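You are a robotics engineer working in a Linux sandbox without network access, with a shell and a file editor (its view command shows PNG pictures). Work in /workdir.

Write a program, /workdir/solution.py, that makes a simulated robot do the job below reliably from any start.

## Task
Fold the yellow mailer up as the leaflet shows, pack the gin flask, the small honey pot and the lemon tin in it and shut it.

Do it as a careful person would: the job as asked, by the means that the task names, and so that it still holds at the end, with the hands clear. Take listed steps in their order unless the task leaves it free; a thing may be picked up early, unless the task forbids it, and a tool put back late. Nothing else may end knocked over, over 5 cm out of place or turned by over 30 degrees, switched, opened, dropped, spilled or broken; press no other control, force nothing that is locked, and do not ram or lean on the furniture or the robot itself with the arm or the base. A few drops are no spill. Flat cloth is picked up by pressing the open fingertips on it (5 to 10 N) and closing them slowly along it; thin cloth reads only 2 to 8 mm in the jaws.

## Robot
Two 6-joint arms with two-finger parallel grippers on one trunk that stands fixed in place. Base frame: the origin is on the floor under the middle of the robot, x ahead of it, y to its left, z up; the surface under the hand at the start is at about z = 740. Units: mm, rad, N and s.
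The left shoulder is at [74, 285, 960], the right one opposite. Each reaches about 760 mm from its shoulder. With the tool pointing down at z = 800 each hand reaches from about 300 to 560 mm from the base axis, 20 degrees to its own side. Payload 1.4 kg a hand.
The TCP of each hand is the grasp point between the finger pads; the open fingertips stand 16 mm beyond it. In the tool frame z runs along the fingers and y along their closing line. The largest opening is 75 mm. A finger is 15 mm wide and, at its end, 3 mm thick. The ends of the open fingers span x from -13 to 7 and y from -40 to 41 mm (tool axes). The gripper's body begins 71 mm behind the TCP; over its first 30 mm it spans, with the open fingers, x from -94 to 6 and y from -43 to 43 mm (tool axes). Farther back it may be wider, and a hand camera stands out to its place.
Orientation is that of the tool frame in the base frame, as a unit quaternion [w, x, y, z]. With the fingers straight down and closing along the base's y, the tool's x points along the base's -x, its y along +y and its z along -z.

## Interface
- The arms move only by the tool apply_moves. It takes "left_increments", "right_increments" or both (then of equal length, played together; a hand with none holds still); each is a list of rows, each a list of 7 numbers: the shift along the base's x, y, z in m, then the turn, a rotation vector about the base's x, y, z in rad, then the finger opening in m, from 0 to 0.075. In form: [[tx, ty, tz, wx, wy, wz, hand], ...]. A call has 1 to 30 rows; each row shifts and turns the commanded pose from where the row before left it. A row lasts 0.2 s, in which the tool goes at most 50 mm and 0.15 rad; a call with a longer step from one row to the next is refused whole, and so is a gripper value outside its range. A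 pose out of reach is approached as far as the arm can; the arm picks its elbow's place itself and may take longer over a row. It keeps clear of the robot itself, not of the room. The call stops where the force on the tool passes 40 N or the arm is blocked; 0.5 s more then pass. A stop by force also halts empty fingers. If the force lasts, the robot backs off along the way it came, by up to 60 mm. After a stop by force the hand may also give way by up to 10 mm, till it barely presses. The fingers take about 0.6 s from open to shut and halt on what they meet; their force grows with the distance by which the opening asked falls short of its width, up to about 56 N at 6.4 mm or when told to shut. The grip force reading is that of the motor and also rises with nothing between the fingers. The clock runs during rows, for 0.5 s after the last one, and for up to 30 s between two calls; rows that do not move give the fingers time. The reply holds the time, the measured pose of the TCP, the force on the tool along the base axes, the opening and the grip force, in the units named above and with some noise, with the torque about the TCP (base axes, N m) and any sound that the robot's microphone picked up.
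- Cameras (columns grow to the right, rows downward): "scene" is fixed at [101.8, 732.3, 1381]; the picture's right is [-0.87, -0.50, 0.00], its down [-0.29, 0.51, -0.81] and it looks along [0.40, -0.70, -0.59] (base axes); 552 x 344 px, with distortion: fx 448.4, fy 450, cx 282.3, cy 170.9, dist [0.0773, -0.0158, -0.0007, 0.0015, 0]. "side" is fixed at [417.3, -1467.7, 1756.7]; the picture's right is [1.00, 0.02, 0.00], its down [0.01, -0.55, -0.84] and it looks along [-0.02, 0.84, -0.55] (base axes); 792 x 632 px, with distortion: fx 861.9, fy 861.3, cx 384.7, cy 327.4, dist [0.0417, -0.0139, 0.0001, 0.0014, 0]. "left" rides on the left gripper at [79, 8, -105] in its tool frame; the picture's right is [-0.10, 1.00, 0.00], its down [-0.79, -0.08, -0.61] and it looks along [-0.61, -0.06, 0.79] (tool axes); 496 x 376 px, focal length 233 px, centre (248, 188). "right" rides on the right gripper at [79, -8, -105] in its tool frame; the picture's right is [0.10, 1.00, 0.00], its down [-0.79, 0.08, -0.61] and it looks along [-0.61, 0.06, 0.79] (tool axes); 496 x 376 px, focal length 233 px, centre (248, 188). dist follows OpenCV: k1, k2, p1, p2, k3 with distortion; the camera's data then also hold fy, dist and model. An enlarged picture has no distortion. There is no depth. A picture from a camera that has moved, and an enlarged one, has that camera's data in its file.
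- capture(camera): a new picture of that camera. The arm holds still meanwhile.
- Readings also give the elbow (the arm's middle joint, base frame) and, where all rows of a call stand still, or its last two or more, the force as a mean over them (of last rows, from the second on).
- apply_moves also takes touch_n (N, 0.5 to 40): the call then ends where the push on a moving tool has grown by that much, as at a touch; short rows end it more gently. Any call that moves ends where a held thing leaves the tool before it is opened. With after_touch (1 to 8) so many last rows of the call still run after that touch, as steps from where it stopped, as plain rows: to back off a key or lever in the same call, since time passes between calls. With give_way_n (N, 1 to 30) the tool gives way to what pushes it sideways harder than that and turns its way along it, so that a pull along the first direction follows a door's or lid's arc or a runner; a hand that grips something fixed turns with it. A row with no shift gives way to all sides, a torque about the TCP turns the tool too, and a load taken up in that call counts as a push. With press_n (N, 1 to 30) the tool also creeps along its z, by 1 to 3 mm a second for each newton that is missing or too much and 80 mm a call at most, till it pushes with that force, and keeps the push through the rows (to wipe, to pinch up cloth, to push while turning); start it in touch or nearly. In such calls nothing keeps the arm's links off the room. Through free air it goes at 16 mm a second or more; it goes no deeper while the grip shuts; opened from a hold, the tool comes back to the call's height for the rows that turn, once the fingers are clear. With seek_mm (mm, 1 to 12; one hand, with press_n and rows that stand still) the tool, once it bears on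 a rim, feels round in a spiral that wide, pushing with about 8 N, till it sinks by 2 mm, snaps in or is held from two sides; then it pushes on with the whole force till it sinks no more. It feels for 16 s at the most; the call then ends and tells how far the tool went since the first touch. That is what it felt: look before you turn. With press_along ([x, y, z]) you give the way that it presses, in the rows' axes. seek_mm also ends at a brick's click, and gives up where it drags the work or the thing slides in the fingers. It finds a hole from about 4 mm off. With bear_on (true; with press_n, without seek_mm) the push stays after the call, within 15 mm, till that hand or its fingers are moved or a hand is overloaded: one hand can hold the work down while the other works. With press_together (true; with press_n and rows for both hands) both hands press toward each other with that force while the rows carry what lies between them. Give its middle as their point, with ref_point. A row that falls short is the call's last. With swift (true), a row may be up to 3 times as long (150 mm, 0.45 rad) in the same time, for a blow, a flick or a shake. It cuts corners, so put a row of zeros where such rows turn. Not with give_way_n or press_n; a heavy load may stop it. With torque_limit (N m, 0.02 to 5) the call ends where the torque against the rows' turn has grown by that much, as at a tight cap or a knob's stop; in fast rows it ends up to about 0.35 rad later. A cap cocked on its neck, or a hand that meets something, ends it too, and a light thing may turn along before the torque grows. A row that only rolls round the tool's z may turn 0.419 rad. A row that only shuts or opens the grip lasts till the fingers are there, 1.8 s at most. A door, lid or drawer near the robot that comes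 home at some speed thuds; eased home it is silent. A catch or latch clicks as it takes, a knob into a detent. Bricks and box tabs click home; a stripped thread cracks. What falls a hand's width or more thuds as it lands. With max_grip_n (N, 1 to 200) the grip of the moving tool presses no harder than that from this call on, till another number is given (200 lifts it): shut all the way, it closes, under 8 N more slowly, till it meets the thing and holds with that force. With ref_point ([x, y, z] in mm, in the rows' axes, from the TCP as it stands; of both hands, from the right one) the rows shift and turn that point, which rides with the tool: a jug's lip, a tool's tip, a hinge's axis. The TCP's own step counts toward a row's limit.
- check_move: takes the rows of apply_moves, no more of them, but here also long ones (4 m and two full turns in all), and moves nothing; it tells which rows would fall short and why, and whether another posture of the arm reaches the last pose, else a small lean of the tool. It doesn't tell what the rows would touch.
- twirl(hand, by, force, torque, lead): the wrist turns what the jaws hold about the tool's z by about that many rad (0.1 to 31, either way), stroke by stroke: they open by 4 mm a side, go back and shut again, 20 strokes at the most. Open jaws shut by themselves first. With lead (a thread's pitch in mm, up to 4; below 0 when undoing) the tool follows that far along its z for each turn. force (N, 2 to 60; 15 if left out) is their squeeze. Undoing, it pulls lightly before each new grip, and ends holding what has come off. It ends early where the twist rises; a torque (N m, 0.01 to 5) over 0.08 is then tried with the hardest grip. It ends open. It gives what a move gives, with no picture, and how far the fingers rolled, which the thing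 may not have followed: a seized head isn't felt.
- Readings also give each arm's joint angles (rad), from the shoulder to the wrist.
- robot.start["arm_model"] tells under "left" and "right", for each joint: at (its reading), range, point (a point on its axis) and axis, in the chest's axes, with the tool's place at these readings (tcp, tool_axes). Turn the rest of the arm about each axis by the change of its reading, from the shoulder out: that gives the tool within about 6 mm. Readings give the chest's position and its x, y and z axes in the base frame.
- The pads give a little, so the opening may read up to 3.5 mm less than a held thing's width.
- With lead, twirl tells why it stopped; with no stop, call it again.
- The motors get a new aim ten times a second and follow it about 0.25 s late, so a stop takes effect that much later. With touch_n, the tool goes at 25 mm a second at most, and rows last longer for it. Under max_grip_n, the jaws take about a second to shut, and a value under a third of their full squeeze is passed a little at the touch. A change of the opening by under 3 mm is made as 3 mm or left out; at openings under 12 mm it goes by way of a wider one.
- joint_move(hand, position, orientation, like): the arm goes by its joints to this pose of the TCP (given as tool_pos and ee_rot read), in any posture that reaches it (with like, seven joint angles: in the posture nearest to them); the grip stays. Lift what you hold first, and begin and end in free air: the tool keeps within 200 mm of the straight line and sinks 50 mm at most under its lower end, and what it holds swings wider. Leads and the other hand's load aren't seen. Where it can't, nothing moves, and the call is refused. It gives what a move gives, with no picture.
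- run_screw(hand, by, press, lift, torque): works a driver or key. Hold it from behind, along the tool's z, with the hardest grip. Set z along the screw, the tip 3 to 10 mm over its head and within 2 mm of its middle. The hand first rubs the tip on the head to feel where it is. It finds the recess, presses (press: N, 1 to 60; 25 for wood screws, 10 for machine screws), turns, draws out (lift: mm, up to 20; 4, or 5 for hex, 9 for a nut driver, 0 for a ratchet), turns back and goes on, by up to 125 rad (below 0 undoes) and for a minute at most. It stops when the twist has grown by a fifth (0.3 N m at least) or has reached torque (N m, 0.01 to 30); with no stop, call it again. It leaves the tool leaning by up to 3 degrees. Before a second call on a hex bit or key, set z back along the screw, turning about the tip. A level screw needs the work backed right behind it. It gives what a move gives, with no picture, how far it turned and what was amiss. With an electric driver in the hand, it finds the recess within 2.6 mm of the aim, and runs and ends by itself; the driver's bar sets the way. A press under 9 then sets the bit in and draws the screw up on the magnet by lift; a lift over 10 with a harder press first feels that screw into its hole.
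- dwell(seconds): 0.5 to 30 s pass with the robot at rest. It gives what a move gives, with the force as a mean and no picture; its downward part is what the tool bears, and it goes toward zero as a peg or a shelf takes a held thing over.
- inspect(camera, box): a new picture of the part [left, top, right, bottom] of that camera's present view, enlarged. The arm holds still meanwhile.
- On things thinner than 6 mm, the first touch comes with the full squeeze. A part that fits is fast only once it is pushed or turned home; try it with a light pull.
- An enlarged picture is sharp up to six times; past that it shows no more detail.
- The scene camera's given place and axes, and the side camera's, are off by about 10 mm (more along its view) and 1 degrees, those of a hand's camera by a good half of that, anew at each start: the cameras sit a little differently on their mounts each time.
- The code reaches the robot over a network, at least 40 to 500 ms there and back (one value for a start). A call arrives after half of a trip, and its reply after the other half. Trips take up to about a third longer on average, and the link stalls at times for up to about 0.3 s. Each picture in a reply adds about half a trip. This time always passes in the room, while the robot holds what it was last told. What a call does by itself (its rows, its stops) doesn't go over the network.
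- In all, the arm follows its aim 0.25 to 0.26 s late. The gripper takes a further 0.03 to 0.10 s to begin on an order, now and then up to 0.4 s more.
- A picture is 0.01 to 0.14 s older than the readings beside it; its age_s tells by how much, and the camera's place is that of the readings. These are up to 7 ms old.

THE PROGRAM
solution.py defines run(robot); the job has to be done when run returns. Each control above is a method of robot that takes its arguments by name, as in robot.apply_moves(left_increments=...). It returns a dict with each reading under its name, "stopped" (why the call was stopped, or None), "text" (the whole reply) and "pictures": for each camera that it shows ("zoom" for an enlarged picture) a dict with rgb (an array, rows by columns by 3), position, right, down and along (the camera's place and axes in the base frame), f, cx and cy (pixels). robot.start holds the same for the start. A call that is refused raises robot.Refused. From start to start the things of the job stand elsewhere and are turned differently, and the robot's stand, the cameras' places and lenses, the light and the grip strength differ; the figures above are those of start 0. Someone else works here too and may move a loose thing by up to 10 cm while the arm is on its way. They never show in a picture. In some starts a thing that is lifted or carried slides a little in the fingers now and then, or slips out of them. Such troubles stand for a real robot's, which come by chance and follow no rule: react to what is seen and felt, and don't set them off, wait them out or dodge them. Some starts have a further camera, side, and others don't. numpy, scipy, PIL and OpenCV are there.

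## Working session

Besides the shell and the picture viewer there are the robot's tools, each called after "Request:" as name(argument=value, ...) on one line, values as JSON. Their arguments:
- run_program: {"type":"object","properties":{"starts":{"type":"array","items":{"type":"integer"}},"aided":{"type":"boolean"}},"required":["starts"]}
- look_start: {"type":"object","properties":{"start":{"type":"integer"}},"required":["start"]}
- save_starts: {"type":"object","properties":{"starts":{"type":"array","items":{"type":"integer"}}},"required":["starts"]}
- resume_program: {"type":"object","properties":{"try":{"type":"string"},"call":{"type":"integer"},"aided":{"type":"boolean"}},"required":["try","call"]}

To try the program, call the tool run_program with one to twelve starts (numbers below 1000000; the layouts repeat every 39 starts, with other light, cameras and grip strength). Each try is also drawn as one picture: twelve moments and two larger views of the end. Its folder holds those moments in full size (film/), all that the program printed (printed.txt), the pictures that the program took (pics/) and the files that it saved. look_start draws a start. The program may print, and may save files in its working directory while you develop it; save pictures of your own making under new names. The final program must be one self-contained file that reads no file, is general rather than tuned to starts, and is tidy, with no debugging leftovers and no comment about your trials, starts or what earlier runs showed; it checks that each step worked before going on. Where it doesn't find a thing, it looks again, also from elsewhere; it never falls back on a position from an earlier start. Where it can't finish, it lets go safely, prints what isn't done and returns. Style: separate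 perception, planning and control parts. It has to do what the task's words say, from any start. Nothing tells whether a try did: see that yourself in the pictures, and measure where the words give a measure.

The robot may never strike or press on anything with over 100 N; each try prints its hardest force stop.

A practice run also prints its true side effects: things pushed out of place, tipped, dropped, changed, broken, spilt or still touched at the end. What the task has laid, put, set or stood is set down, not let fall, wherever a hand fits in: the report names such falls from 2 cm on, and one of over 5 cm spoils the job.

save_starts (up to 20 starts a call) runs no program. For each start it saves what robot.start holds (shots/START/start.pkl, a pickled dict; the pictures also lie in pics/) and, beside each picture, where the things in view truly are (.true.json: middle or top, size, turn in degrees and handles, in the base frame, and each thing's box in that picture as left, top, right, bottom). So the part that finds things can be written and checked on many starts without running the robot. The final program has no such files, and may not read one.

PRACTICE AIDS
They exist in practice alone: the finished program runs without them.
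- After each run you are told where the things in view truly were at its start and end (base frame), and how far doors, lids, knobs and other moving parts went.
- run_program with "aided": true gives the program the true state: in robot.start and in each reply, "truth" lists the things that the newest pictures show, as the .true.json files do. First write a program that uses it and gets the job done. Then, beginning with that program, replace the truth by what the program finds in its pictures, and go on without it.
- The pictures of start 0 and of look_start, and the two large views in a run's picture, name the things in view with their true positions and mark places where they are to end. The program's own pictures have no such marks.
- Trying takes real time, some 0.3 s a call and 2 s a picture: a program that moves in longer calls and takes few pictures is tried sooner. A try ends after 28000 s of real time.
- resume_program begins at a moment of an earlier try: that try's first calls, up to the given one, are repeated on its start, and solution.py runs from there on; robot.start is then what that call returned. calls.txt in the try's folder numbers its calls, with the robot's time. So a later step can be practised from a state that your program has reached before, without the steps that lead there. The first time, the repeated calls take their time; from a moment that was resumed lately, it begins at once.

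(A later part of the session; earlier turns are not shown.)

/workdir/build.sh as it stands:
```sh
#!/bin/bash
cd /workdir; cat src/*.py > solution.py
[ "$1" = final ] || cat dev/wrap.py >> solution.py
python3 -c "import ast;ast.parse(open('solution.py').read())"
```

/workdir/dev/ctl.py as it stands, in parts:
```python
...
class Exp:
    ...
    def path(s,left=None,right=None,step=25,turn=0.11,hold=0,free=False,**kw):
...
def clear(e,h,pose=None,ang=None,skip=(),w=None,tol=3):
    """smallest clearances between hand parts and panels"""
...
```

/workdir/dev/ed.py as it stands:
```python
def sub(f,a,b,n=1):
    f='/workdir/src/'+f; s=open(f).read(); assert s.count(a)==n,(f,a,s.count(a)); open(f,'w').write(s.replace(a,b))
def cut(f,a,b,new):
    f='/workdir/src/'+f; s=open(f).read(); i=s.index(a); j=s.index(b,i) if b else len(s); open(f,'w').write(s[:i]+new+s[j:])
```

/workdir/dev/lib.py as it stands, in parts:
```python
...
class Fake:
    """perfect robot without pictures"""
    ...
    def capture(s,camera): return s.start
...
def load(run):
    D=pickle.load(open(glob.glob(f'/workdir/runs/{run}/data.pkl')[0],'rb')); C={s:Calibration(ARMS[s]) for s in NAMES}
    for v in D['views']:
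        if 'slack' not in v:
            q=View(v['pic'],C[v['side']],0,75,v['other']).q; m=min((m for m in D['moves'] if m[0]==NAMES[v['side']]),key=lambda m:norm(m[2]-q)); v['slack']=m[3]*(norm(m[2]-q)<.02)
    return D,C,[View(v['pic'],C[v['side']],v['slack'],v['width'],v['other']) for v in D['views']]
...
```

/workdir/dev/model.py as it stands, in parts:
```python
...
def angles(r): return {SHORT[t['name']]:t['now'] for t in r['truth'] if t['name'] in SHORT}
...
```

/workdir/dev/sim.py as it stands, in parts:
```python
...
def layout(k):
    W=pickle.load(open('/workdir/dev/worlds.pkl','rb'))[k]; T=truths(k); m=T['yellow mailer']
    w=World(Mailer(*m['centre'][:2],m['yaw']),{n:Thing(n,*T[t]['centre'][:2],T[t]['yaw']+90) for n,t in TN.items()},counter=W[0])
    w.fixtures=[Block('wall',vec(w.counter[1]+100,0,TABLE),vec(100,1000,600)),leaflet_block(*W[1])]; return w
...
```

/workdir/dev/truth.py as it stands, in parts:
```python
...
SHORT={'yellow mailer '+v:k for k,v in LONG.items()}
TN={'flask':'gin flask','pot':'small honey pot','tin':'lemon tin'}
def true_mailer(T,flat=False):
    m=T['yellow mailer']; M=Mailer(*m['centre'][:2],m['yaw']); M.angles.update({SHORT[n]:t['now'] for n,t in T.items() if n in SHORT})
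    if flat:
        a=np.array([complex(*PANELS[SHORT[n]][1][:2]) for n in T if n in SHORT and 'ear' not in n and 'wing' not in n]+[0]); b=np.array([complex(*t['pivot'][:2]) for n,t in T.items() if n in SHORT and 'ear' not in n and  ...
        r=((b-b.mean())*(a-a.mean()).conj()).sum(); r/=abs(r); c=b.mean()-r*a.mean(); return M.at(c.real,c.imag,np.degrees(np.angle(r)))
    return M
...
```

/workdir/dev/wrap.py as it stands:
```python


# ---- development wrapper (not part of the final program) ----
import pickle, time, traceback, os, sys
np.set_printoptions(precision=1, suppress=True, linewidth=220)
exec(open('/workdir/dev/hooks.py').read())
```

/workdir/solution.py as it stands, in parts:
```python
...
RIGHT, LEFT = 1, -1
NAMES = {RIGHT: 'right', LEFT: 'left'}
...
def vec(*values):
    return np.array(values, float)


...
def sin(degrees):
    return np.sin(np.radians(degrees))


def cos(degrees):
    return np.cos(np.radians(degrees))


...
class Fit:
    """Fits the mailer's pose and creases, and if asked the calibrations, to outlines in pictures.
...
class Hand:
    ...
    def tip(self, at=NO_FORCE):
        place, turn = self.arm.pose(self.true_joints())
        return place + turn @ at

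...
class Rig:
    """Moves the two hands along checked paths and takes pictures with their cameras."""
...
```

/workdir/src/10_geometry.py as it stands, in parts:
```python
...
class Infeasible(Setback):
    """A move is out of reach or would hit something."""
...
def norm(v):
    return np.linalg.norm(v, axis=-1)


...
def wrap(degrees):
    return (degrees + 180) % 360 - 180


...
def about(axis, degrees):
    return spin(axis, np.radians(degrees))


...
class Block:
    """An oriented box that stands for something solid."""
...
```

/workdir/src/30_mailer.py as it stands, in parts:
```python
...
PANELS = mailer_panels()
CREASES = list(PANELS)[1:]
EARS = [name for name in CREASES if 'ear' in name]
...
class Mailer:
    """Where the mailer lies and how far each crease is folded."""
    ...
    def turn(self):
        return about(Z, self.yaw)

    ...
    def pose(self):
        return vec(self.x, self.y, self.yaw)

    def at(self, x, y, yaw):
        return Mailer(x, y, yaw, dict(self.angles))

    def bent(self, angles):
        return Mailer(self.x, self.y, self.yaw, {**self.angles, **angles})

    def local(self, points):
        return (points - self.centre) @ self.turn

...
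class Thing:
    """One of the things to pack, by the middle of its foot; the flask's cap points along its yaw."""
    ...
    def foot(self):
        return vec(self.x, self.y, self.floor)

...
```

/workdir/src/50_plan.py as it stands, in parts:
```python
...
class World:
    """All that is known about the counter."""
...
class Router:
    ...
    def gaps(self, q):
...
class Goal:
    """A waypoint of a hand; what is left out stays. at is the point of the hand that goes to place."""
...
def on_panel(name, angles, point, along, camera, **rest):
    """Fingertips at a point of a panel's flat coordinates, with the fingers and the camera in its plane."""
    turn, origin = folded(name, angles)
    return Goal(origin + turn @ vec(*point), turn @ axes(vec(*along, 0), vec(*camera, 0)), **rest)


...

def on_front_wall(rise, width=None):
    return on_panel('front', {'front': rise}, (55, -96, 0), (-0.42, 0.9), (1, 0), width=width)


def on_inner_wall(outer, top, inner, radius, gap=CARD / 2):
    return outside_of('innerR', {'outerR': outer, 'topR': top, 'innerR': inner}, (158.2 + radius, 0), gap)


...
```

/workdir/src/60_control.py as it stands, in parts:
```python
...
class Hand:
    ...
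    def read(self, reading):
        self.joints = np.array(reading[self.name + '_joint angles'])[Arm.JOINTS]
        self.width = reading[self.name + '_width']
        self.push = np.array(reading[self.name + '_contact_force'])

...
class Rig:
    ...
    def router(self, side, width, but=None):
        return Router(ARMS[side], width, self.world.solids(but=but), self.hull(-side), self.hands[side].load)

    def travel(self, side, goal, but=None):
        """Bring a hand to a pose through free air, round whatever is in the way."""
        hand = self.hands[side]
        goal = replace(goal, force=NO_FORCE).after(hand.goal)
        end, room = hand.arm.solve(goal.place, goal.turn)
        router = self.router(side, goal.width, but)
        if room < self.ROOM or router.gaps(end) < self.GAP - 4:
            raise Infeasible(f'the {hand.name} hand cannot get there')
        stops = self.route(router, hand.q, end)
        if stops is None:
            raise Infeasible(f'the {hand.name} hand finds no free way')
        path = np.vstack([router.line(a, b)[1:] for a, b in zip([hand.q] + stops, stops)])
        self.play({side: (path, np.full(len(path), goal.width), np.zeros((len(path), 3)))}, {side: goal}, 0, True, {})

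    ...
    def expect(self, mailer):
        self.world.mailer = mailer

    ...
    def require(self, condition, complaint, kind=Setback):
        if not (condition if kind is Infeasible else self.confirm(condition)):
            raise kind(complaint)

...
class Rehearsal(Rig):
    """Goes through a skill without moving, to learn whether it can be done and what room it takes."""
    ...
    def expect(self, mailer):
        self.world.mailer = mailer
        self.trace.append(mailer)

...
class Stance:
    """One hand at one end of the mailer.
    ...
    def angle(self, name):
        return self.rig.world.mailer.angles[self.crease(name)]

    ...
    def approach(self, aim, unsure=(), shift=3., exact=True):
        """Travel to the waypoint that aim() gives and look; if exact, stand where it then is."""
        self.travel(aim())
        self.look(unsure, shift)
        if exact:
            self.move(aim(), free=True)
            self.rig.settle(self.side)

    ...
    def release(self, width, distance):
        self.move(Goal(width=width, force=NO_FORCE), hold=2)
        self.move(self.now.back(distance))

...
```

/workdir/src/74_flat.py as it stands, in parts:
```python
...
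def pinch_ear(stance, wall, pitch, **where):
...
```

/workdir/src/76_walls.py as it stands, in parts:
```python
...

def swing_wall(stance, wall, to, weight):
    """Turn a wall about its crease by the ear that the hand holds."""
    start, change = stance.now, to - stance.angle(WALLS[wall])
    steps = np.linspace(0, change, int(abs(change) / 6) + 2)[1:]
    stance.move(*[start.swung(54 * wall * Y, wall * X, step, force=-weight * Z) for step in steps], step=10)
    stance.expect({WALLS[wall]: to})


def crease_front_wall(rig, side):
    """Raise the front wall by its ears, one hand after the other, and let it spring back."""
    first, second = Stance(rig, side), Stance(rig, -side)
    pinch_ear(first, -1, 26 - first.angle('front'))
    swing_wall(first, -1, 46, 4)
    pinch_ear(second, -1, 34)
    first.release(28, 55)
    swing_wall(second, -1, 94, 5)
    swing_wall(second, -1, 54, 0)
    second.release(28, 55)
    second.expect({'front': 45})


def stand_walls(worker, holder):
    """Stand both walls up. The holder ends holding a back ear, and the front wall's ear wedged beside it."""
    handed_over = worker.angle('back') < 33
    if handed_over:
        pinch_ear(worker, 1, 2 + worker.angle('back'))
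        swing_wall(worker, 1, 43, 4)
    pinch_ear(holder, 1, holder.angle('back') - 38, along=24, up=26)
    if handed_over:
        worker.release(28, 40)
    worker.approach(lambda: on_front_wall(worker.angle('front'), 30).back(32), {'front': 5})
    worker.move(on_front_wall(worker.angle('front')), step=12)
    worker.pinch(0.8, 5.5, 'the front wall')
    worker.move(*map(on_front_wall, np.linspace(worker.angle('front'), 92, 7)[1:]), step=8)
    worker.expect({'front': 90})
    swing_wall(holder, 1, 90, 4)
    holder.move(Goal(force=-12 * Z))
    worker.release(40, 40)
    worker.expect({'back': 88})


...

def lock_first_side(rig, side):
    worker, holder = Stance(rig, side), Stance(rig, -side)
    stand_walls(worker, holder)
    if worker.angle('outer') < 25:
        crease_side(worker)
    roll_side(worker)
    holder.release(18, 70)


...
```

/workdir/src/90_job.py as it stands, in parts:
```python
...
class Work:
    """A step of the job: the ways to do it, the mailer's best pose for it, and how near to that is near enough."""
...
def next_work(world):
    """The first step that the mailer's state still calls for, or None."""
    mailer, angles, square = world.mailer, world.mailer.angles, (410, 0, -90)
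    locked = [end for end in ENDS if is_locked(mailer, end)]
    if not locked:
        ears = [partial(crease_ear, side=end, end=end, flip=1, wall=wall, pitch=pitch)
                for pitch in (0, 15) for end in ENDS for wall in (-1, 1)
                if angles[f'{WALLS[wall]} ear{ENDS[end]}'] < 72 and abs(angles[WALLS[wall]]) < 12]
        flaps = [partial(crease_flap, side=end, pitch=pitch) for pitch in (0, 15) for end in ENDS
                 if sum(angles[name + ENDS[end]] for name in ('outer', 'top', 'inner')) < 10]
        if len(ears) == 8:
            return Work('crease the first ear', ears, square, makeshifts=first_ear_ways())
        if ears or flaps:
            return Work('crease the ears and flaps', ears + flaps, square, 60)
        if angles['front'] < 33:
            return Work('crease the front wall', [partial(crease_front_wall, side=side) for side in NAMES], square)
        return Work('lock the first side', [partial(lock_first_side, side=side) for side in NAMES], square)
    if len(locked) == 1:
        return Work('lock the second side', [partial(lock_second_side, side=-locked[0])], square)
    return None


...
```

```bash
cd /workdir; cat > dev/hooks.py <<'E'
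exec(open('/workdir/dev/truth.py').read())
LOG=[None]; DATA={'views':[],'moves':[],'fits':[]}; DEV={'tf':None}
OPT=eval(open('/workdir/dev/opt.py').read())
def log(*a):
    if LOG[0] is None: LOG[0]=open('log.txt','w')
    print_(*a,file=LOG[0],flush=True)
import builtins; print_=builtins.print
def print(*a): log('PRINT',*a)
def where(skip=2): return '<'.join(f'{f.name}:{f.lineno}' for f in traceback.extract_stack()[::-1][skip:] if f.filename==run.__code__.co_filename or f.name in SKILLS)
class Spy:
    def __init__(s,r): s.r=r; s.start=r.start; s.Refused=r.Refused; s.last=r.start; s.n=0; s.truth={}; s.fresh={}; s.note(r.start)
    def note(s,r): s.fresh={t['name']:t for t in r.get('truth',[])}; s.truth.update(s.fresh)
    def __getattr__(s,k):
        def f(**kw):
            s.n+=1; r=getattr(s.r,k)(**kw); s.last=r; s.note(r)
            if r.get('stopped') or 'short by' in r['text']: log(s.n,'STOP',r['stopped'],[l for l in r['text'].split('\n') if 'short by' in l][:1],caller())
            for l in r['text'].split('\n'):
                if l.startswith('heard'): log(s.n,l)
            return r
        return f
def caller():
    src=open(_run.__code__.co_filename).read().split('\n') if os.path.exists(_run.__code__.co_filename) else []
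    return '<'.join(f'{f.name}:{f.lineno}' for f in traceback.extract_stack()[::-1] if f.name in globals() and f.name not in('caller','run','view','look','log','together','play','_run') and f.name[0]!='<')[:70]
def ab(n): return {'front ear':'fe','back ear':'be','outer':'o','top':'t','inner':'i','wing':'w'}.get(n[:-1],n[:-1])+n[-1]
def truth_now(spy):
    T=spy.truth
    if 'yellow mailer' not in T or DEV['tf'] is None: return None
    M=true_mailer(T); F=spy.fresh; num=0j
    for n,t in F.items():
        if n in SHORT and PANELS[SHORT[n]][0]=='base': num+=complex(t['pivot'][0]-M.x,t['pivot'][1]-M.y)*complex(*PANELS[SHORT[n]][1][:2]).conjugate()
    if abs(num): M.yaw+=0.5*wrap(np.degrees(np.angle(num))-M.yaw)
    p=DEV['tf'](M.centre); return M.at(p[0],p[1],M.yaw+DEV['dy'])
def compare(rig,tol=5):
    T=truth_now(rig.robot); M=rig.world.mailer
    if T is None: return ''
    fresh={SHORT[n] for n in rig.robot.fresh if n in SHORT}
    return 'err%s '%np.r_[T.local(M.centre)[:2],wrap(M.yaw-T.yaw)]+' '.join(f'{ab(n)}={M.angles[n]:.0f}/{T.angles[n]:.0f}' for n in CREASES if n in fresh and abs(M.angles[n]-T.angles[n])>tol)
def state(rig,names=None):
    T=truth_now(rig.robot)
    if T is None: T=rig.world.mailer
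    return ' '.join(f'{ab(n)}={a:.0f}' for n,a in T.angles.items() if (abs(a)>2.5 if names is None else ab(n) in names))
def cheat(rig):
    T=truth_now(rig.robot)
    if T is not None and OPT.get('cheat'):
        rig.world.mailer.angles.update({SHORT[n]:t['now'] for n,t in rig.robot.fresh.items() if n in SHORT})
        if OPT['cheat']>1: rig.world.mailer=rig.world.mailer.at(*T.pose)
_view=Rig.view
def view(s,side,picture=None):
    picture=picture or s.robot.capture(camera=NAMES[side])['pictures'][NAMES[side]]
    v=_view(s,side,picture); T=truth_now(s.robot); M=s.world.mailer
    pic={k:(cv2.imencode('.png',a)[1] if k=='rgb' else a) for k,a in picture.items()}
    DATA['views'].append(dict(side=side,pic=pic,width=v.width,slack=s.hands[side].slack.copy(),other=v.other_arm,T=T and (*T.pose,T.angles),M=M and (*M.pose,dict(M.angles)),
        things={n:(t.x,t.y,t.yaw,t.floor) for n,t in s.world.things.items()},tt={n:(*DEV['tf'](s.robot.truth[t]['centre']),s.robot.truth[t]['yaw']+90+DEV['dy'],s.robot.truth[t].get('tilt')) for n,t in TN.items() if T and t in s.robot.truth},
        cal=s.hands[side].calibration.value.copy(),n=s.robot.n,who=caller())); return v
Rig.view=view
_Fit=Fit.__init__
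def fit_init(s,*a,**k): _Fit(s,*a,**k); DEV['fit']=s
Fit.__init__=fit_init
_look=Rig.look
def look(s,sides,shift=3.,**unsure):
    before=s.world.mailer
    try: _look(s,sides,shift,**unsure)
    finally:
        f=DEV['fit']; log(f"  {s.robot.n} v{len(DATA['views'])-1} look {caller().split('<')[0][:12]} {NAMES[sides[0]][0]} q{f.quality:.2f}/{f.expected} d{np.r_[before.local(f.mailer.centre)[:2],wrap(f.mailer.yaw-before.yaw)]}",compare(s)); cheat(s)
Rig.look=look
_play=Rig.play
def play(s,plans,goals,hold,free,options):
    _play(s,plans,goals,hold,free,options); c=caller()
    if any(k in c for k in OPT.get('trace',())):
        M=s.world.mailer; T=truth_now(s.robot) or M
        log('    .',s.robot.n,c.split('<')[0],*[f"{NAMES[k][0]} {M.local(s.hands[k].goal.place).round()} lag{(s.hands[k].goal.place-s.hands[k].tip())@M.turn} w{s.hands[k].width:.1f}" for k in plans],'box',np.r_[M.local(T.centre)[:2],wrap(T.yaw-M.yaw)].round(),state(s,OPT.get('watch')))
Rig.play=play
_calibrate=calibrate
def calibrate(m,views):
    m=_calibrate(m,views); spy=DEV['spy']
    if m and 'yellow mailer' in spy.truth:
        T=true_mailer(spy.truth,True); DEV['frame']=(m.centre,T.centre,m.yaw-T.yaw); frame()
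    return m
def frame():
    a,b,dy=DEV['frame']; DEV['dy']=dy; DEV['tf']=lambda p:a+about(Z,dy)@(vec(*p)-b)
def describe(k): return k.func.__name__+' '+' '.join(f'{a[0]}={np.round(b[-1]) if a=="poses" else np.round([b.x,b.y]) if a=="target" else np.round(b) if isinstance(b,(tuple,float)) else b}' for a,b in k.keywords.items())
def save(rig):
    w=rig.world; d=dict(mailer=(*w.mailer.pose,w.mailer.angles),things=[vars(t) for t in w.things.values()],fixtures=[vars(b) for b in w.fixtures],counter=w.counter,done=w.done,frame=DEV.get('frame'),truth=rig.robot.truth,
        hands={s:({k:v for k,v in vars(h).items() if k not in('arm','calibration','goal')},vars(h.goal),h.calibration.value) for s,h in rig.hands.items()},base=DEV.get('base',0))
    pickle.dump(d,open(f's{rig.robot.n}.pkl','wb')); DATA['world']=d
def restore(rig,f):
    d=pickle.load(open(f,'rb')); rig.world=World(Mailer(*d['mailer']),{t['name']:Thing(**t) for t in d['things']},[Block(**b) for b in d['fixtures']],d['counter'],d['done'])
    for s,(a,g,c) in d['hands'].items(): h=rig.hands[s]; vars(h).update(a); h.goal=Goal(**g); h.calibration.value=c
    rig.robot.truth={**d['truth'],**rig.robot.truth}
    if d['frame']: DEV['frame']=d['frame']; frame()
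class Enough(BaseException): pass
_plan=plan
def plan(rig,work):
    save(rig); t=time.process_time()
    if work.name==OPT.get('until') or DEV.get('setbacks',0)>=OPT.get('setbacks',99): raise Enough
    k=_plan(rig,work); log(f'{rig.robot.n} DO',describe(k),'%.1fs'%(time.process_time()-t)); return k
_survey=survey
def survey(rig):
    if OPT.get('resume'): restore(rig,'/workdir/runs/'+OPT['resume'])
    else:
        _survey(rig); w=rig.world; log(rig.robot.n,'SURVEY',w.mailer.pose,vec(*w.counter),[(b.centre-b.turn@b.half)[:2] for b in w.fixtures[1:]],things(rig))
def things(rig):
    T=rig.robot.truth
    return ' '.join(f"{n}:{t.foot[:2].round()}"+(f"e{norm((t.foot-DEV['tf'](T[TN[n]]['centre']))[:2]):.0f}" if DEV['tf'] and TN[n] in T else '') for n,t in rig.world.things.items())
_take_stock=take_stock
def take_stock(rig):
    _take_stock(rig); f=DEV['fit']; log(f" {rig.robot.n} v{len(DATA['views'])-1} STOCK q{f.quality:.2f}",rig.world.mailer.pose.round(),compare(rig),'|',state(rig)); cheat(rig)
_let_go=let_go
def let_go(rig):
    DEV['setbacks']=DEV.get('setbacks',0)+1; log('   at',[f'{f.name}:{f.lineno}' for f in traceback.extract_tb(sys.exc_info()[2])][1:5],state(rig)); _let_go(rig)
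_run=run
def run(robot):
    t=time.process_time(); spy=DEV['spy']=Spy(robot)
    try: _run(spy)
    except Enough: pass
    except Exception: log(traceback.format_exc()[-1500:])
    log('END calls',spy.n,'cpu %.0f'%(time.process_time()-t),'clock',spy.last.get('clock')); pickle.dump(DATA,open('data.pkl','wb'))
E
sed -i '/^def where/d' dev/hooks.py; sed -i '/src=open(_run/d' dev/hooks.py
echo "dict(cheat=1,setbacks=2,until='crease the front wall')" > dev/opt.py
./build.sh; python3 dev/sim.py q 3 7 12 20 23 33 35
```

```text
3 rows 3180 cpu 2 n 12 slides 3 parks 0 [410. -25. -90.] 
7 rows 3287 cpu 3 n 13 slides 3 parks 1 [410. -25. 270.] 
12 rows 2916 cpu 2 n 11 slides 1 parks 1 [410.   0. -90.] 
20 rows 3189 cpu 2 n 13 slides 2 parks 2 [410.   0. -90.] 
23 rows 3827 cpu 4 n 16 slides 5 parks 2 [410.   0. -90.] 
33 rows 1807 cpu 4 n 10 slides 2 parks 1 [390. -25. 270.] FAIL crease the front wall no way was found to crease the front wall[('plan', 2118), ('plan_work', 2095), ('require', 1469)]
35 rows 3639 cpu 5 n 16 slides 4 parks 3 [410. -25. -90.] 
```

```bash
cd /workdir; python3 dev/sim.py v 23 35 | cut -c1-130; cat > /tmp/m.py <<'E'
__name__='x'; exec(open('/workdir/dev/sim.py').read())
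r=Rig(Fake(38)); r.world=layout(38); r.world.fixtures=[]; r.world.things={}
r.world.mailer=r.world.mailer.bent({**{e:95 for e in EARS},'topR':16,'topL':16})
def why(way,p):
    try: way(Rehearsal(r,vec(*p))); return '.'
    except Infeasible as e: e=str(e); return 'r' if 'reach' in e else 'g' if 'get there' in e else 'b' if 'the robot' in e else 'a' if 'other arm' in e else '?'
for name,way,ang in(('front',partial(crease_front_wall,side=1),{}),('first',partial(lock_first_side,side=1),{'front':45}),('second',partial(lock_second_side,side=-1),{'front':88,'back':88,'outerR':90,'topR':90,'innerR':90})):
    r.world.mailer=r.world.mailer.bent(ang); print(name)
    for x in range(350,471,20): print(x,'  '.join(''.join(why(way,(x,y,yaw)) for y in range(150,-151,-25)) for yaw in(-120,-105,-90,-75,-60)))
E
python3 /tmp/m.py
```

```text
23 rows 3827 cpu 4 n 16 slides 5 parks 2 [410.   0. -90.] 
   park s=1 n=pot g=(np.float64(15.0), 10) t=[ 530. -350.] y=15.0 0.7s
   crease_ear s=1 e=-1 f=-1 w=1 p=0 b=(0, 35) 0.4s
   park s=1 n=pot g=(np.float64(15.0), 10) t=[ 505. -450.] y=15.0 0.5s
   slide_by_ear s=1 e=-1 f=1 w=-1 p=10 p=[ 410. -100.  -90.] 0.2s
   crease_ear s=1 e=1 f=1 w=-1 p=0 0.0s
   crease_ear s=1 e=1 f=1 w=1 p=0 0.0s
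   crease_flap s=1 p=0 0.0s
   crease_flap s=-1 p=0 0.0s
   slide_by_ear s=1 e=1 f=1 w=-1 p=10 p=[ 370. -100.  -90.] 0.1s
   crease_ear s=-1 e=-1 f=1 w=1 p=15 0.1s
   slide_by_ear s=1 e=1 f=1 w=-1 p=10 p=[ 410. -100.  -90.] 0.1s
   crease_front_wall s=1 0.0s
   slide_by_ear s=1 e=1 f=1 w=1 p=10 p=[ 390.  -75. -100.] 0.2s
   lock_first_side s=1 0.2s
   slide_by_side s=1 e=1 p=35 p=[410.   0. -90.] 0.2s
   lock_second_side s=-1 0.1s
35 rows 3639 cpu 5 n 16 slides 4 parks 3 [410. -25. -90.] 
   park s=1 n=pot g=(np.float64(15.0), 10) t=[ 355. -400.] y=15.0 0.3s
   crease_ear s=1 e=1 f=1 w=1 p=0 0.1s
   slide_by_ear s=1 e=1 f=1 w=1 p=10 p=[390. -75. -90.] 0.1s
   crease_ear s=1 e=1 f=1 w=-1 p=0 0.0s
   crease_ear s=-1 e=-1 f=1 w=-1 p=0 0.0s
   crease_ear s=-1 e=-1 f=1 w=1 p=15 0.0s
   crease_flap s=1 p=0 0.0s
   crease_flap s=-1 p=0 0.0s
   park s=1 n=tin g=(np.float64(15.0), 10) t=[ 455. -425.] y=15.0 0.7s
   slide_by_ear s=1 e=1 f=1 w=-1 p=10 p=[ 410. -150.  -60.] 0.6s
   crease_front_wall s=1 0.4s
   slide_by_ear s=1 e=1 f=1 w=1 p=10 p=[ 390. -100.  -80.] 0.5s
   park s=-1 n=flask g=(0, 10) t=[355. 375.] y=0 0.5s
   lock_first_side s=-1 0.5s
   slide_by_side s=-1 e=-1 p=35 p=[410. -25. -90.] 0.2s
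   lock_second_side s=1 0.1s
front
350 bbbbbbbbbbbbb  bbbbbbbbbbbbb  bbbbbbbbbbbgg  bbbbbbbbbbggg  rrrrbbbbbbbbb
370 bbbbbbbbbbbbb  bbbbbbbbbbbbb  bbbbbbbbbbbgg  bbbbbbbbbbbgg  rrrrrbbbbbbbb
390 bbbbbbbbbbbbb  bbbbbbbbbbbbb  bbbbbbbbbbbbg  rrrrbbbbbbbbb  rrrrrrbbbbbbb
410 bbbbbbbbbbbbb  bbbbbbbbbbbbb  rrrrrr.....rr  rrrrrrrrrr...  rrrrrrrrrrrr.
430 r....rrrrrrrr  rrrr...rrrrrr  rrrrrrrr.rrrr  rrrrrrrrrrrrr  rrrrrrrrrrrrr
450 rr.rrrrrrrrrr  rrrrrrrrrrrrr  rrrrrrrrrrrrr  rrrrrrrrrrrrr  rrrrrrrrrrrrr
470 rrrrrrrrrrrrr  rrrrrrrrrrrrr  rrrrrrrrrrrrr  rrrrrrrrrrrrr  rrrrrrrrrrrrr
first
350 ggggggggggggg  ggggggggggggg  ggggggggggggg  ggggbbggggggg  ggggggggggggg
370 ggggggggggggg  ggggggggggggg  gggbbbbbggggg  gggggbggggggg  gggggggagaggg
390 ggggggggggggg  g....g...gggg  gggg....ggggg  ggggggggggggg  gggggggggaggg
410 ggggggggggggg  ggg.....ggggg  ggggg....gggg  ggggggggggggg  ggggggggggggg
430 g...ggggggggg  gggg...gggggg  ggggggg..gggg  ggggggggggggg  ggggggggggggg
450 ggggggggggggg  ggggggggggggg  ggggggggggggg  ggggggggggggg  ggggggggggggg
470 ggggggggggggg  ggggggggggggg  ggggggggggggg  ggggggggggggg  ggggggggggggg
second
350 bbbbbbbbbbbbb  bbbbbbbbbbbbb  bbbbbbbbbbbbb  ggbbbbbbbbbbb  gggggbbbbbbbb
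370 .............  bbbbbbbbbbbbb  .b...........  gbbbbbbbbbbbb  gggrbbbbbbbbb
390 .............  .............  .............  bbb....g.....  bbbbbbbbbbbbb
410 .............  .............  .............  b............  ggggggggggggg
430 .............  .............  .............  .............  ggggggggg....
450 g............  .............  .............  .............  ..gggggg.....
470 gg...........  .............  .............  .............  ............r
```

```bash
cd /workdir; python3 - <<'E'
exec(open('/workdir/dev/ed.py').read())
sub('60_control.py','''        if room < self.ROOM or router.gaps(end) < self.GAP - 4:
            raise Infeasible(f'the {hand.name} hand cannot get there')
''','''        self.require(room > self.ROOM, f'the {hand.name} hand cannot reach', Infeasible)
        self.require(router.gaps(end) > self.GAP - 4, f'the {hand.name} hand has no room', Infeasible)
''')
cut('76_walls.py','def crease_front_wall','    worker.approach(lambda: on_front','''def relay(stance, wall, strokes, **last_grip):
    """Raise a wall by its ears in strokes (pitch at the start, angle at the end), the hands taking turns.

    The given stance makes the last grip; its stroke is left to the caller.
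    """
    strokes = [(pitch, to) for pitch, to in strokes if to > stance.angle(WALLS[wall]) + 8]
    turns, before = (stance, Stance(stance.rig, -stance.side)), None
    for left, (pitch, to) in zip(range(len(strokes) - 1, -1, -1), strokes):
        pinch_ear(turns[left % 2], wall, pitch, **({} if left else last_grip))
        if before:
            before.release(28, 48)
        if left:
            before = turns[left % 2]
            swing_wall(before, wall, to, 4)


def crease_front_wall(rig, side, strokes):
    """Fold the front wall right up and let it spring back half way."""
    stance = Stance(rig, side)
    relay(stance, -1, strokes)
    swing_wall(stance, -1, 94, 5)
    swing_wall(stance, -1, 58, 0)
    stance.release(28, 55)
    stance.expect({'front': 45})


def stand_walls(worker, holder, strokes):
    """Stand both walls up. The holder ends holding a back ear, and the front wall's ear wedged beside it."""
    relay(holder, 1, strokes, along=24, up=26)
''')
sub('76_walls.py','''def lock_first_side(rig, side):''','''def lock_first_side(rig, side, strokes):''')
sub('76_walls.py','''stand_walls(worker, holder)
''','''stand_walls(worker, holder, strokes)
''')
sub('76_walls.py','''    """Raise a wall by its ears in strokes (pitch at the start, angle at the end), the hands taking turns.
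''','''    """Raise a wall by its ears in strokes (the hand's pitch and the wall's angle at the end), the hands taking turns.
''')
sub('76_walls.py','''        pinch_ear(turns[left % 2], wall, pitch, **({} if left else last_grip))
''','''        pinch_ear(turns[left % 2], wall, pitch - wall * (to - stance.angle(WALLS[wall])), **({} if left else last_grip))
''')
sub('90_job.py','''            return Work('crease the front wall', [partial(crease_front_wall, side=side) for side in NAMES], square)
        return Work('lock the first side', [partial(lock_first_side, side=side) for side in NAMES], square)
''','''            return Work('crease the front wall', [partial(crease_front_wall, side=side, strokes=strokes)
                                                  for strokes in FRONT_STROKES for side in (LEFT, RIGHT)], square)
        return Work('lock the first side', [partial(lock_first_side, side=side, strokes=strokes)
                                            for strokes in BACK_STROKES for side in NAMES], square)
''')
sub('76_walls.py','''def swing_wall''','''FRONT_STROKES = ([(-20, 46), (-14, 94)], [(-8, 46), (-4, 94)], [(-14, 28), (-6, 61), (-4, 94)], [(-24, 28), (-16, 61), (-12, 94)])
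BACK_STROKES = ([(45, 43), (52, 90)], [(44, 26), (48, 60), (52, 90)])


def swing_wall''')
E
cat > /tmp/m.py <<'E'
__name__='x'; exec(open('/workdir/dev/sim.py').read())
r=Rig(Fake(38)); r.world=layout(38); r.world.fixtures=[]; r.world.things={}
r.world.mailer=r.world.mailer.bent({**{e:95 for e in EARS},'topR':16,'topL':16})
K={}
def why(ways,p):
    for i,way in enumerate(ways):
        try: way(Rehearsal(r,vec(*p))); return str(i)
        except Infeasible as e: k=(str(e),*[f'{f.name}:{f.lineno}' for f in traceback.extract_tb(e.__traceback__)][1:4])
    return K.setdefault(k,'abcdefghijklmnopqrstuvwxyzABCDEFGHIJ'[len(K)])
def table(name,ways,xs=range(350,471,20),yaws=(-120,-105,-90,-75,-60)):
    print(name)
    for x in xs: print(x,'  '.join(''.join(why(ways,(x,y,yaw)) for y in range(150,-151,-25)) for yaw in yaws))
    for k,v in K.items(): print(v,*k)
    K.clear()
if len(sys.argv)>1:
    table('front',[partial(crease_front_wall,side=s,strokes=k) for k in FRONT_STROKES for s in(-1,1)])
    r.world.mailer=r.world.mailer.bent({'front':45})
    table('first',[partial(lock_first_side,side=1,strokes=k) for k in BACK_STROKES])
E
python3 /tmp/m.py 1
```

```text
front
350 aaaaaaaaaabbb  aaaaaaaaaaaab  cdeeeeeeeeeee  fffeeeeeeeeee  fffffeeeeeeee
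370 aaaaaaaaabbbb  aaaaaaaaaaabb  fd666666677gg  ffffeeeeeeeee  ffffffeeeeeee
390 66777gggbbbbb  6666777gggbbb  ffd6666677ggb  fffffd6666667  fffffffd66666
410 144444555bbbb  11114444455bb  f41111000005b  ff44444440000  ffff444444440
430 00000335bbbbb  333300033bbbb  f32212220222b  ffff221112222  fffff42211111
450 2202222bbbbbb  f22222222bbbb  ff322222222dd  ffff32222222d  ffffff3222122
470 f22222bbbbbbb  ff322222ddbbb  fff3222222ddd  fffff332222ff  hffffff33222f
a a move would meet the robot with its right hand crease_front_wall:1899 relay:1888 pinch_ear:1837
b the left hand cannot reach crease_front_wall:1899 relay:1893 swing_wall:1876
c the left hand has no room crease_front_wall:1899 relay:1888 pinch_ear:1836
d the right hand cannot reach crease_front_wall:1899 relay:1890 release:1607
e a move would meet the robot with its left hand crease_front_wall:1899 relay:1888 pinch_ear:1837
f the right hand cannot reach crease_front_wall:1899 relay:1893 swing_wall:1876
g the left hand cannot reach crease_front_wall:1899 relay:1890 release:1607
h the right hand cannot reach crease_front_wall:1899 relay:1888 pinch_ear:1836
first
350 aaaaaaaaaaaab  aaaaaaaaaaaaa  ccccccccddddd  eeeeeeddddddd  ffegggddddddd
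370 cccccccccccbb  cccccccccccdb  eeeeeeeeddddd  feeeeeddddddd  ffegggggdgddd
390 ccccccccccbbb  10000h0001idb  11110000ddddd  ffeeeeedddddd  fffeggggggddd
410 jjjhhhhhhbbbb  11100000111bb  f11110000dddb  fff11111ddddd  fffffgggggddd
430 1000hhhhbbbbb  f11100011bbbb  ff11111001dbb  ffff111111111  ffffffgggdddd
450 11111hbbbbbbb  ff111111bbbbb  fff1111111bbb  fffff1111111b  fffffffggdddd
470 f111bbbbbbbbb  fff1111bbbbbb  fffff1111bbbb  fffffff1111bb  fffffffffdddb
a a move would meet the robot with its right hand lock_first_side:1993 stand_walls:1908 relay:1890
b the left hand cannot reach lock_first_side:1993 stand_walls:1908 relay:1888
c the right hand has no room lock_first_side:1993 stand_walls:1909 approach:1594
d the right hand cannot reach lock_first_side:1993 stand_walls:1909 approach:1594
e a move would meet the robot with its left hand lock_first_side:1997 release:1607 move:1587
f the right hand cannot reach lock_first_side:1993 stand_walls:1908 relay:1888
g a move would meet the other arm lock_first_side:1993 stand_walls:1914 swing_wall:1876
h the right hand cannot reach lock_first_side:1995 crease_side:1926 approach:1594
i a move would meet the robot with its right hand lock_first_side:1995 crease_side:1934 move:1587
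j the right hand has no room lock_first_side:1995 crease_side:1926 approach:1594
```

```bash
cd /workdir; python3 - <<'E'
exec(open('/workdir/dev/ed.py').read())
cut('50_plan.py','def on_front_wall','def on_inner_wall','''def on_front_wall(rise, slant, width=None):
    """A pinch on the front wall's free edge, with the hand slanted toward the wall's end."""
    return on_panel('front', {'front': rise}, (55, -96, 0), (-sin(slant), cos(slant)), (1, 0), width=width)


''')
sub('76_walls.py','def stand_walls(worker, holder, strokes):','def stand_walls(worker, holder, strokes, slant):')
sub('76_walls.py',"on_front_wall(worker.angle('front'), 30)","on_front_wall(worker.angle('front'), slant, 30)")
sub('76_walls.py',"on_front_wall(worker.angle('front')), step","on_front_wall(worker.angle('front'), slant), step")
sub('76_walls.py',"*map(on_front_wall, np.linspace(worker.angle('front'), 92, 7)[1:])","*[on_front_wall(rise, slant) for rise in np.linspace(worker.angle('front'), 92, 7)[1:]]")
sub('76_walls.py','def lock_first_side(rig, side, strokes):','def lock_first_side(rig, side, strokes, slant):')
sub('76_walls.py','stand_walls(worker, holder, strokes)\n','stand_walls(worker, holder, strokes, slant)\n')
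sub('76_walls.py','holder.release(18, 70)','holder.release(18, 48)')
sub('90_job.py','''side=side, strokes=strokes)
                                            for strokes in BACK_STROKES for side in NAMES]''','''side=side, strokes=strokes, slant=slant)
                                            for slant in (25, 42) for strokes in BACK_STROKES for side in NAMES]''')
E
cat > /tmp/n.py <<'E'
exec(open('/tmp/m.py').read())
r.world.mailer=r.world.mailer.bent({'front':45})
table('first',[partial(lock_first_side,side=1,strokes=k,slant=s) for s in(25,42,8) for k in BACK_STROKES],range(370,451,20))
E
python3 /tmp/n.py;  python3 dev/sim.py q 3 7 12 20 23 33 35; ./build.sh
```

```text
first
370 abbbbbbbbbbcc  bbbbbbbbbbbdc  11100000effaa  geeefffffaaaa  ggfffffaaaaaa
390 abbbbbbbbbccc  10000f0001eec  11110000eefaa  gg11111ffaaaa  ggg1333faaaaa
410 affffffffcccc  11100000111cc  g11110000eeec  ggg1111122aaa  ggggg33fffaaa
430 1000ffffccccc  g11100011cccc  gg11111001ecc  gggg111111111  gggggg3ffffea
450 11111fccccccc  gg111111ccccc  ggg1111111ccc  ggggg1111111c  gggggggfffeea
a the right hand cannot reach lock_first_side:1994 stand_walls:1910 approach:1595
b a move would meet the robot with its right hand lock_first_side:1994 stand_walls:1911 move:1588
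c the left hand cannot reach lock_first_side:1994 stand_walls:1909 relay:1889
d the right hand has no room lock_first_side:1994 stand_walls:1910 approach:1595
e a move would meet the other arm lock_first_side:1994 stand_walls:1915 swing_wall:1877
f a move would meet the other arm lock_first_side:1994 stand_walls:1913 move:1588
g the right hand cannot reach lock_first_side:1994 stand_walls:1909 relay:1889
3 rows 3063 cpu 2 n 11 slides 2 parks 0 [410. -25. -90.] 
7 rows 3283 cpu 3 n 13 slides 3 parks 1 [410. -25. 270.] 
12 rows 2910 cpu 2 n 11 slides 1 parks 1 [410.   0. -90.] 
20 rows 3184 cpu 2 n 13 slides 2 parks 2 [410.   0. -90.] 
23 rows 3624 cpu 4 n 14 slides 3 parks 2 [410.   0. -90.] 
33 rows 3329 cpu 2 n 13 slides 3 parks 1 [410.   0. 270.] 
35 rows 3247 cpu 2 n 13 slides 2 parks 2 [410. -25. -90.] 
```

Request:
run_program(starts=[38,12,7], aided=true)

```text
start 38: the program ran to its end; ended at 311 s after 112 calls; force stops 0; side effects: none; picture: runs/095_start38/film.png
truly, at the start (base frame, mm): yellow mailer middle [339.0, 33.0, 741.0], turned -86.0 degrees; gin flask middle [399.0, 345.0, 751.0], turned 65.0 degrees; yellow mailer inside top [343.0, 34.0, 743.0], turned -86.0 degrees; small honey pot middle [262.0, -262.0, 756.0], turned -39.0 degrees; lemon tin middle [561.0, -165.0, 749.0], turned 61.0 degrees; yellow mailer right inner wall middle [353.0, -153.0, 741.0], turned to 0.0 degrees (shut 90.0, open 0.0); yellow mailer left wall top middle [328.0, 188.0, 741.0], turned to 0.0 degrees (shut 90.0, open 0.0); yellow mailer left outer wall middle [331.0, 156.0, 741.0], turned to -0.0 degrees (shut 90.0, open 0.0); yellow mailer left inner wall middle [326.0, 220.0, 741.0], turned to 0.0 degrees (shut 90.0, open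 0.0); yellow mailer right wall top middle [350.0, -121.0, 741.0], turned to 0.0 degrees (shut 90.0, open 0.0); yellow mailer left back ear middle [413.0, 152.0, 741.0], turned to 0.0 degrees (shut 90.0, open 0.0); yellow mailer right outer wall middle [348.0, -89.0, 741.0], turned to -0.0 degrees (shut 90.0, open 0.0); yellow mailer left front ear middle [250.0, 141.0, 741.0], turned to -0.0 degrees (shut 90.0, open 0.0); yellow mailer right front ear middle [266.0, -86.0, 741.0], turned to -0.0 degrees (shut 90.0, open 0.0); yellow mailer right back ear middle [429.0, -74.0, 741.0], turned to 0.0 degrees (shut 90.0, open 0.0); yellow mailer left lid wing middle [497.0, 148.0, 741.0], turned to 0.0 degrees (shut 90.0, open 0.0)
truly, at the end (base frame, mm): yellow mailer middle [315.0, -12.0, 742.0], turned -90.0 degrees; gin flask middle [399.0, 345.0, 751.0], turned 65.0 degrees; yellow mailer inside top [319.0, -12.0, 743.0], turned -90.0 degrees; small honey pot middle [262.0, -262.0, 756.0], turned -39.0 degrees; lemon tin middle [561.0, -165.0, 749.0], turned 61.0 degrees; yellow mailer right inner wall middle [315.0, -199.0, 742.0], turned to -0.0 degrees (shut 90.0, open 0.0); yellow mailer right wall top middle [315.0, -167.0, 742.0], turned to -0.0 degrees (shut 90.0, open 0.0); yellow mailer left inner wall middle [315.0, 174.0, 742.0], turned to 0.0 degrees (shut 90.0, open 0.0); yellow mailer left wall top middle [315.0, 142.0, 742.0], turned to 0.0 degrees (shut 90.0, open 0.0); yellow mailer right outer wall middle [315.0, -135.0, 742.0], turned to 0.0 degrees (shut 90.0, open 0.0); yellow mailer right front ear middle [233.0, -102.0, 765.0], turned to 90.5 degrees (shut 90.0, open 0.0); yellow mailer left outer wall middle [315.0, 110.0, 742.0], turned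 to 0.0 degrees (shut 90.0, open 0.0); yellow mailer right back ear middle [396.0, -103.0, 765.0], turned to 89.0 degrees (shut 90.0, open 0.0); yellow mailer left front ear middle [233.0, 101.0, 742.0], turned to 0.0 degrees (shut 90.0, open 0.0); yellow mailer left back ear middle [396.0, 101.0, 742.0], turned to 0.2 degrees (shut 90.0, open 0.0); yellow mailer right lid wing middle [480.0, -116.0, 742.0], turned to 0.0 degrees (shut 90.0, open 0.0)
truly, parts that move: yellow mailer right inner wall turns from 90 (shut) to 0 (open) degrees: 0 at the start, 0 to 0 on the way, -0 at the end; yellow mailer left wall top turns from 90 (shut) to 0 (open) degrees: 0 at the start, -0.1 to 0 on the way, 0 at the end; yellow mailer left outer wall turns from 90 (shut) to 0 (open) degrees: -0 at the start, -0 to 0.1 on the way, 0 at the end; yellow mailer left inner wall turns from 90 (shut) to 0 (open) degrees: 0 at the start, 0 to 0 on the way, 0 at the end; yellow mailer right wall top turns from 90 (shut) to 0 (open) degrees: 0 at the start, 0 to 0 on the way, -0 at the end; yellow mailer left back ear turns from 90 (shut) to 0 (open) degrees: 0 at the start, 0 to 0.2 on the way, 0.2 at the end; yellow mailer right outer wall turns from 90 (shut) to 0 (open) degrees: -0 at the start, -0 to 0.1 on the way, 0 at the end; yellow mailer left front ear turns from 90 (shut) to 0 (open) degrees: -0 at the start, -0 to -0 on the way, 0 at the end

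start 12: the program ran to its end; ended at 502 s after 198 calls; force stops 0; side effects: none; picture: runs/095_start12/film.png
truly, at the start (base frame, mm): yellow mailer middle [394.0, 69.0, 741.0], turned -101.0 degrees; gin flask middle [431.0, 491.0, 751.0], turned -18.0 degrees; yellow mailer inside top [398.0, 69.0, 743.0], turned -101.0 degrees; small honey pot middle [466.0, -341.0, 756.0], turned 50.0 degrees; lemon tin middle [426.0, -219.0, 749.0], turned -16.0 degrees; yellow mailer right inner wall middle [360.0, -114.0, 741.0], turned to 0.0 degrees (shut 90.0, open 0.0); yellow mailer right wall top middle [366.0, -83.0, 741.0], turned to 0.0 degrees (shut 90.0, open 0.0); yellow mailer right outer wall middle [372.0, -51.0, 741.0], turned to -0.0 degrees (shut 90.0, open 0.0); yellow mailer right back ear middle [453.0, -57.0, 741.0], turned to 0.0 degrees (shut 90.0, open 0.0); yellow mailer right front ear middle [293.0, -27.0, 741.0], turned to -0.0 degrees (shut 90.0, open 0.0); yellow mailer left front ear middle [335.0, 196.0, 741.0], turned to -0.0 degrees (shut 90.0, open 0.0); yellow mailer front wall middle [313.0, 85.0, 741.0], turned to -0.0 degrees (shut 90.0, open 0.0); yellow mailer left outer wall middle [417.0, 190.0, 741.0], turned to -0.0 degrees (shut 90.0, open 0.0); yellow mailer left wall top middle [423.0, 222.0, 741.0], turned to 0.0 degrees (shut 90.0, open 0.0); yellow mailer right lid wing middle [537.0, -63.0, 741.0], turned to 0.0 degrees (shut 90.0, open 0.0); yellow mailer left inner wall middle [429.0, 253.0, 741.0], turned to 0.0 degrees (shut 90.0, open 0.0)
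truly, at the end (base frame, mm): yellow mailer middle [411.0, -7.0, 742.0], turned -91.0 degrees; gin flask middle [431.0, 491.0, 751.0], turned -18.0 degrees; yellow mailer inside top [415.0, -7.0, 743.0], turned -91.0 degrees; small honey pot middle [466.0, -341.0, 756.0], turned 50.0 degrees; lemon tin middle [361.0, -386.0, 749.0], turned -16.0 degrees; yellow mailer right front ear middle [327.0, -92.0, 765.0], turned to 95.3 degrees (shut 90.0, open 0.0); yellow mailer left front ear middle [332.0, 83.0, 765.0], turned to 95.2 degrees (shut 90.0, open 0.0); yellow mailer right inner wall middle [406.0, -193.0, 748.0], turned to 1.3 degrees (shut 90.0, open 0.0); yellow mailer left inner wall middle [415.0, 179.0, 749.0], turned to 0.5 degrees (shut 90.0, open 0.0); yellow mailer right wall top middle [407.0, -162.0, 742.0], turned to 9.8 degrees (shut 90.0, open 0.0); yellow mailer left wall top middle [415.0, 148.0, 742.0], turned to 12.6 degrees (shut 90.0, open 0.0); yellow mailer right outer wall middle [408.0, -129.0, 742.0], turned to 0.0 degrees (shut 90.0, open 0.0); yellow mailer left outer wall middle [414.0, 116.0, 742.0], turned to 0.0 degrees (shut 90.0, open 0.0); yellow mailer right back ear middle [490.0, -99.0, 765.0], turned to 89.3 degrees (shut 90.0, open 0.0); yellow mailer left back ear middle [495.0, 79.0, 765.0], turned to 95.3 degrees (shut 90.0, open 0.0); yellow mailer front wall middle [328.0, -5.0, 742.0], turned to 0.4 degrees (shut 90.0, open 0.0)
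truly, parts that move: yellow mailer right inner wall turns from 90 (shut) to 0 (open) degrees: 0 at the start, 0 to 16.1 on the way, 1.3 at the end; yellow mailer right wall top turns from 90 (shut) to 0 (open) degrees: 0 at the start, 0 to 31.2 on the way, 9.8 at the end; yellow mailer right outer wall turns from 90 (shut) to 0 (open) degrees: -0 at the start, -0 to 3.8 on the way, 0 at the end; yellow mailer right back ear turns from 90 (shut) to 0 (open) degrees: 0 at the start, 0 to 172 on the way, 89.3 at the end; yellow mailer right front ear turns from 90 (shut) to 0 (open) degrees: -0 at the start, -0 to 172 on the way, 95.3 at the end; yellow mailer left front ear turns from 90 (shut) to 0 (open) degrees: -0 at the start, -0 to 172 on the way, 95.2 at the end; yellow mailer front wall turns from 90 (shut) to 0 (open) degrees: -0 at the start, -0 to 0.4 on the way, 0.4 at the end; yellow mailer left outer wall turns from 90 (shut) to 0 (open) degrees: -0 at the start, -0 to 5.2 on the way, 0 at the end

start 7: the program ran to its end; ended at 750 s after 273 calls; force stops 0; side effects: none; picture: runs/095_start7/film.png
truly, at the start (base frame, mm): yellow mailer middle [519.0, -76.0, 741.0], turned 147.0 degrees; gin flask middle [466.0, 217.0, 751.0], turned -43.0 degrees; yellow mailer inside top [517.0, -80.0, 743.0], turned 147.0 degrees; small honey pot middle [628.0, -288.0, 756.0], turned 13.0 degrees; lemon tin middle [511.0, -379.0, 749.0], turned 145.0 degrees; yellow mailer tuck flap middle [386.0, -279.0, 741.0], turned to -0.0 degrees (shut 90.0, open 0.0); yellow mailer right inner wall middle [363.0, 26.0, 741.0], turned to 0.0 degrees (shut 90.0, open 0.0); yellow mailer lid middle [429.0, -214.0, 741.0], turned to -0.0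 degrees (shut 90.0, open 0.0); yellow mailer right wall top middle [389.0, 8.0, 741.0], turned to 0.0 degrees (shut 90.0, open 0.0); yellow mailer right lid wing middle [342.0, -158.0, 741.0], turned to 0.0 degrees (shut 90.0, open 0.0); yellow mailer right outer wall middle [416.0, -9.0, 741.0], turned to -0.0 degrees (shut 90.0, open 0.0); yellow mailer left lid wing middle [515.0, -271.0, 741.0], turned to 0.0 degrees (shut 90.0, open 0.0); yellow mailer right back ear middle [379.0, -83.0, 741.0], turned to 0.0 degrees (shut 90.0, open 0.0); yellow mailer back wall middle [473.0, -146.0, 741.0], turned to -0.0 degrees (shut 90.0, open 0.0); yellow mailer right front ear middle [468.0, 54.0, 741.0], turned to -0.0 degrees (shut 90.0, open 0.0); yellow mailer left back ear middle [569.0, -207.0, 741.0], turned to 0.0 degrees (shut 90.0, open 0.0)
truly, at the end (base frame, mm): yellow mailer middle [412.0, -22.0, 742.0], turned -89.0 degrees; gin flask middle [370.0, 380.0, 751.0], turned -104.0 degrees; yellow mailer inside top [416.0, -22.0, 743.0], turned -89.0 degrees; small honey pot middle [628.0, -288.0, 756.0], turned 13.0 degrees; lemon tin middle [511.0, -379.0, 749.0], turned 145.0 degrees; yellow mailer left front ear middle [329.0, 63.0, 765.0], turned to 97.5 degrees (shut 90.0, open 0.0); yellow mailer right front ear middle [332.0, -111.0, 765.0], turned to 96.8 degrees (shut 90.0, open 0.0); yellow mailer left inner wall middle [409.0, 164.0, 749.0], turned to 0.5 degrees (shut 90.0, open 0.0); yellow mailer right inner wall middle [415.0, -208.0, 750.0], turned to 0.6 degrees (shut 90.0, open 0.0); yellow mailer left wall top middle [410.0, 133.0, 743.0], turned to 10.9 degrees (shut 90.0, open 0.0); yellow mailer right wall top middle [414.0, -177.0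, 743.0], turned to 13.0 degrees (shut 90.0, open 0.0); yellow mailer left outer wall middle [410.0, 100.0, 742.0], turned to 0.4 degrees (shut 90.0, open 0.0); yellow mailer right outer wall middle [414.0, -145.0, 742.0], turned to 0.4 degrees (shut 90.0, open 0.0); yellow mailer left back ear middle [492.0, 69.0, 765.0], turned to 89.3 degrees (shut 90.0, open 0.0); yellow mailer right back ear middle [495.0, -108.0, 765.0], turned to 96.6 degrees (shut 90.0, open 0.0); yellow mailer front wall middle [329.0, -23.0, 742.0], turned to 0.2 degrees (shut 90.0, open 0.0)
truly, parts that move: yellow mailer tuck flap turns from 90 (shut) to 0 (open) degrees: -0 at the start, -0 to -0 on the way, -0 at the end; yellow mailer right inner wall turns from 90 (shut) to 0 (open) degrees: 0 at the start, 0 to 15 on the way, 0.6 at the end; yellow mailer lid turns from 90 (shut) to 0 (open) degrees: -0 at the start, -0 to 0.1 on the way, -0 at the end; yellow mailer right wall top turns from 90 (shut) to 0 (open) degrees: 0 at the start, 0 to 36.4 on the way, 13 at the end; yellow mailer right lid wing turns from 90 (shut) to 0 (open) degrees: 0 at the start, 0 to 0.1 on the way, 0.1 at the end; yellow mailer right outer wall turns from 90 (shut) to 0 (open) degrees: -0 at the start, -0 to 4.3 on the way, 0.4 at the end; yellow mailer left lid wing turns from 90 (shut) to 0 (open) degrees: 0 at the start, 0 to 0.1 on the way, 0.1 at the end; yellow mailer right back ear turns from 90 (shut) to 0 (open) degrees: 0 at the start, 0 to 172 on the way, 96.6 at the end
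```

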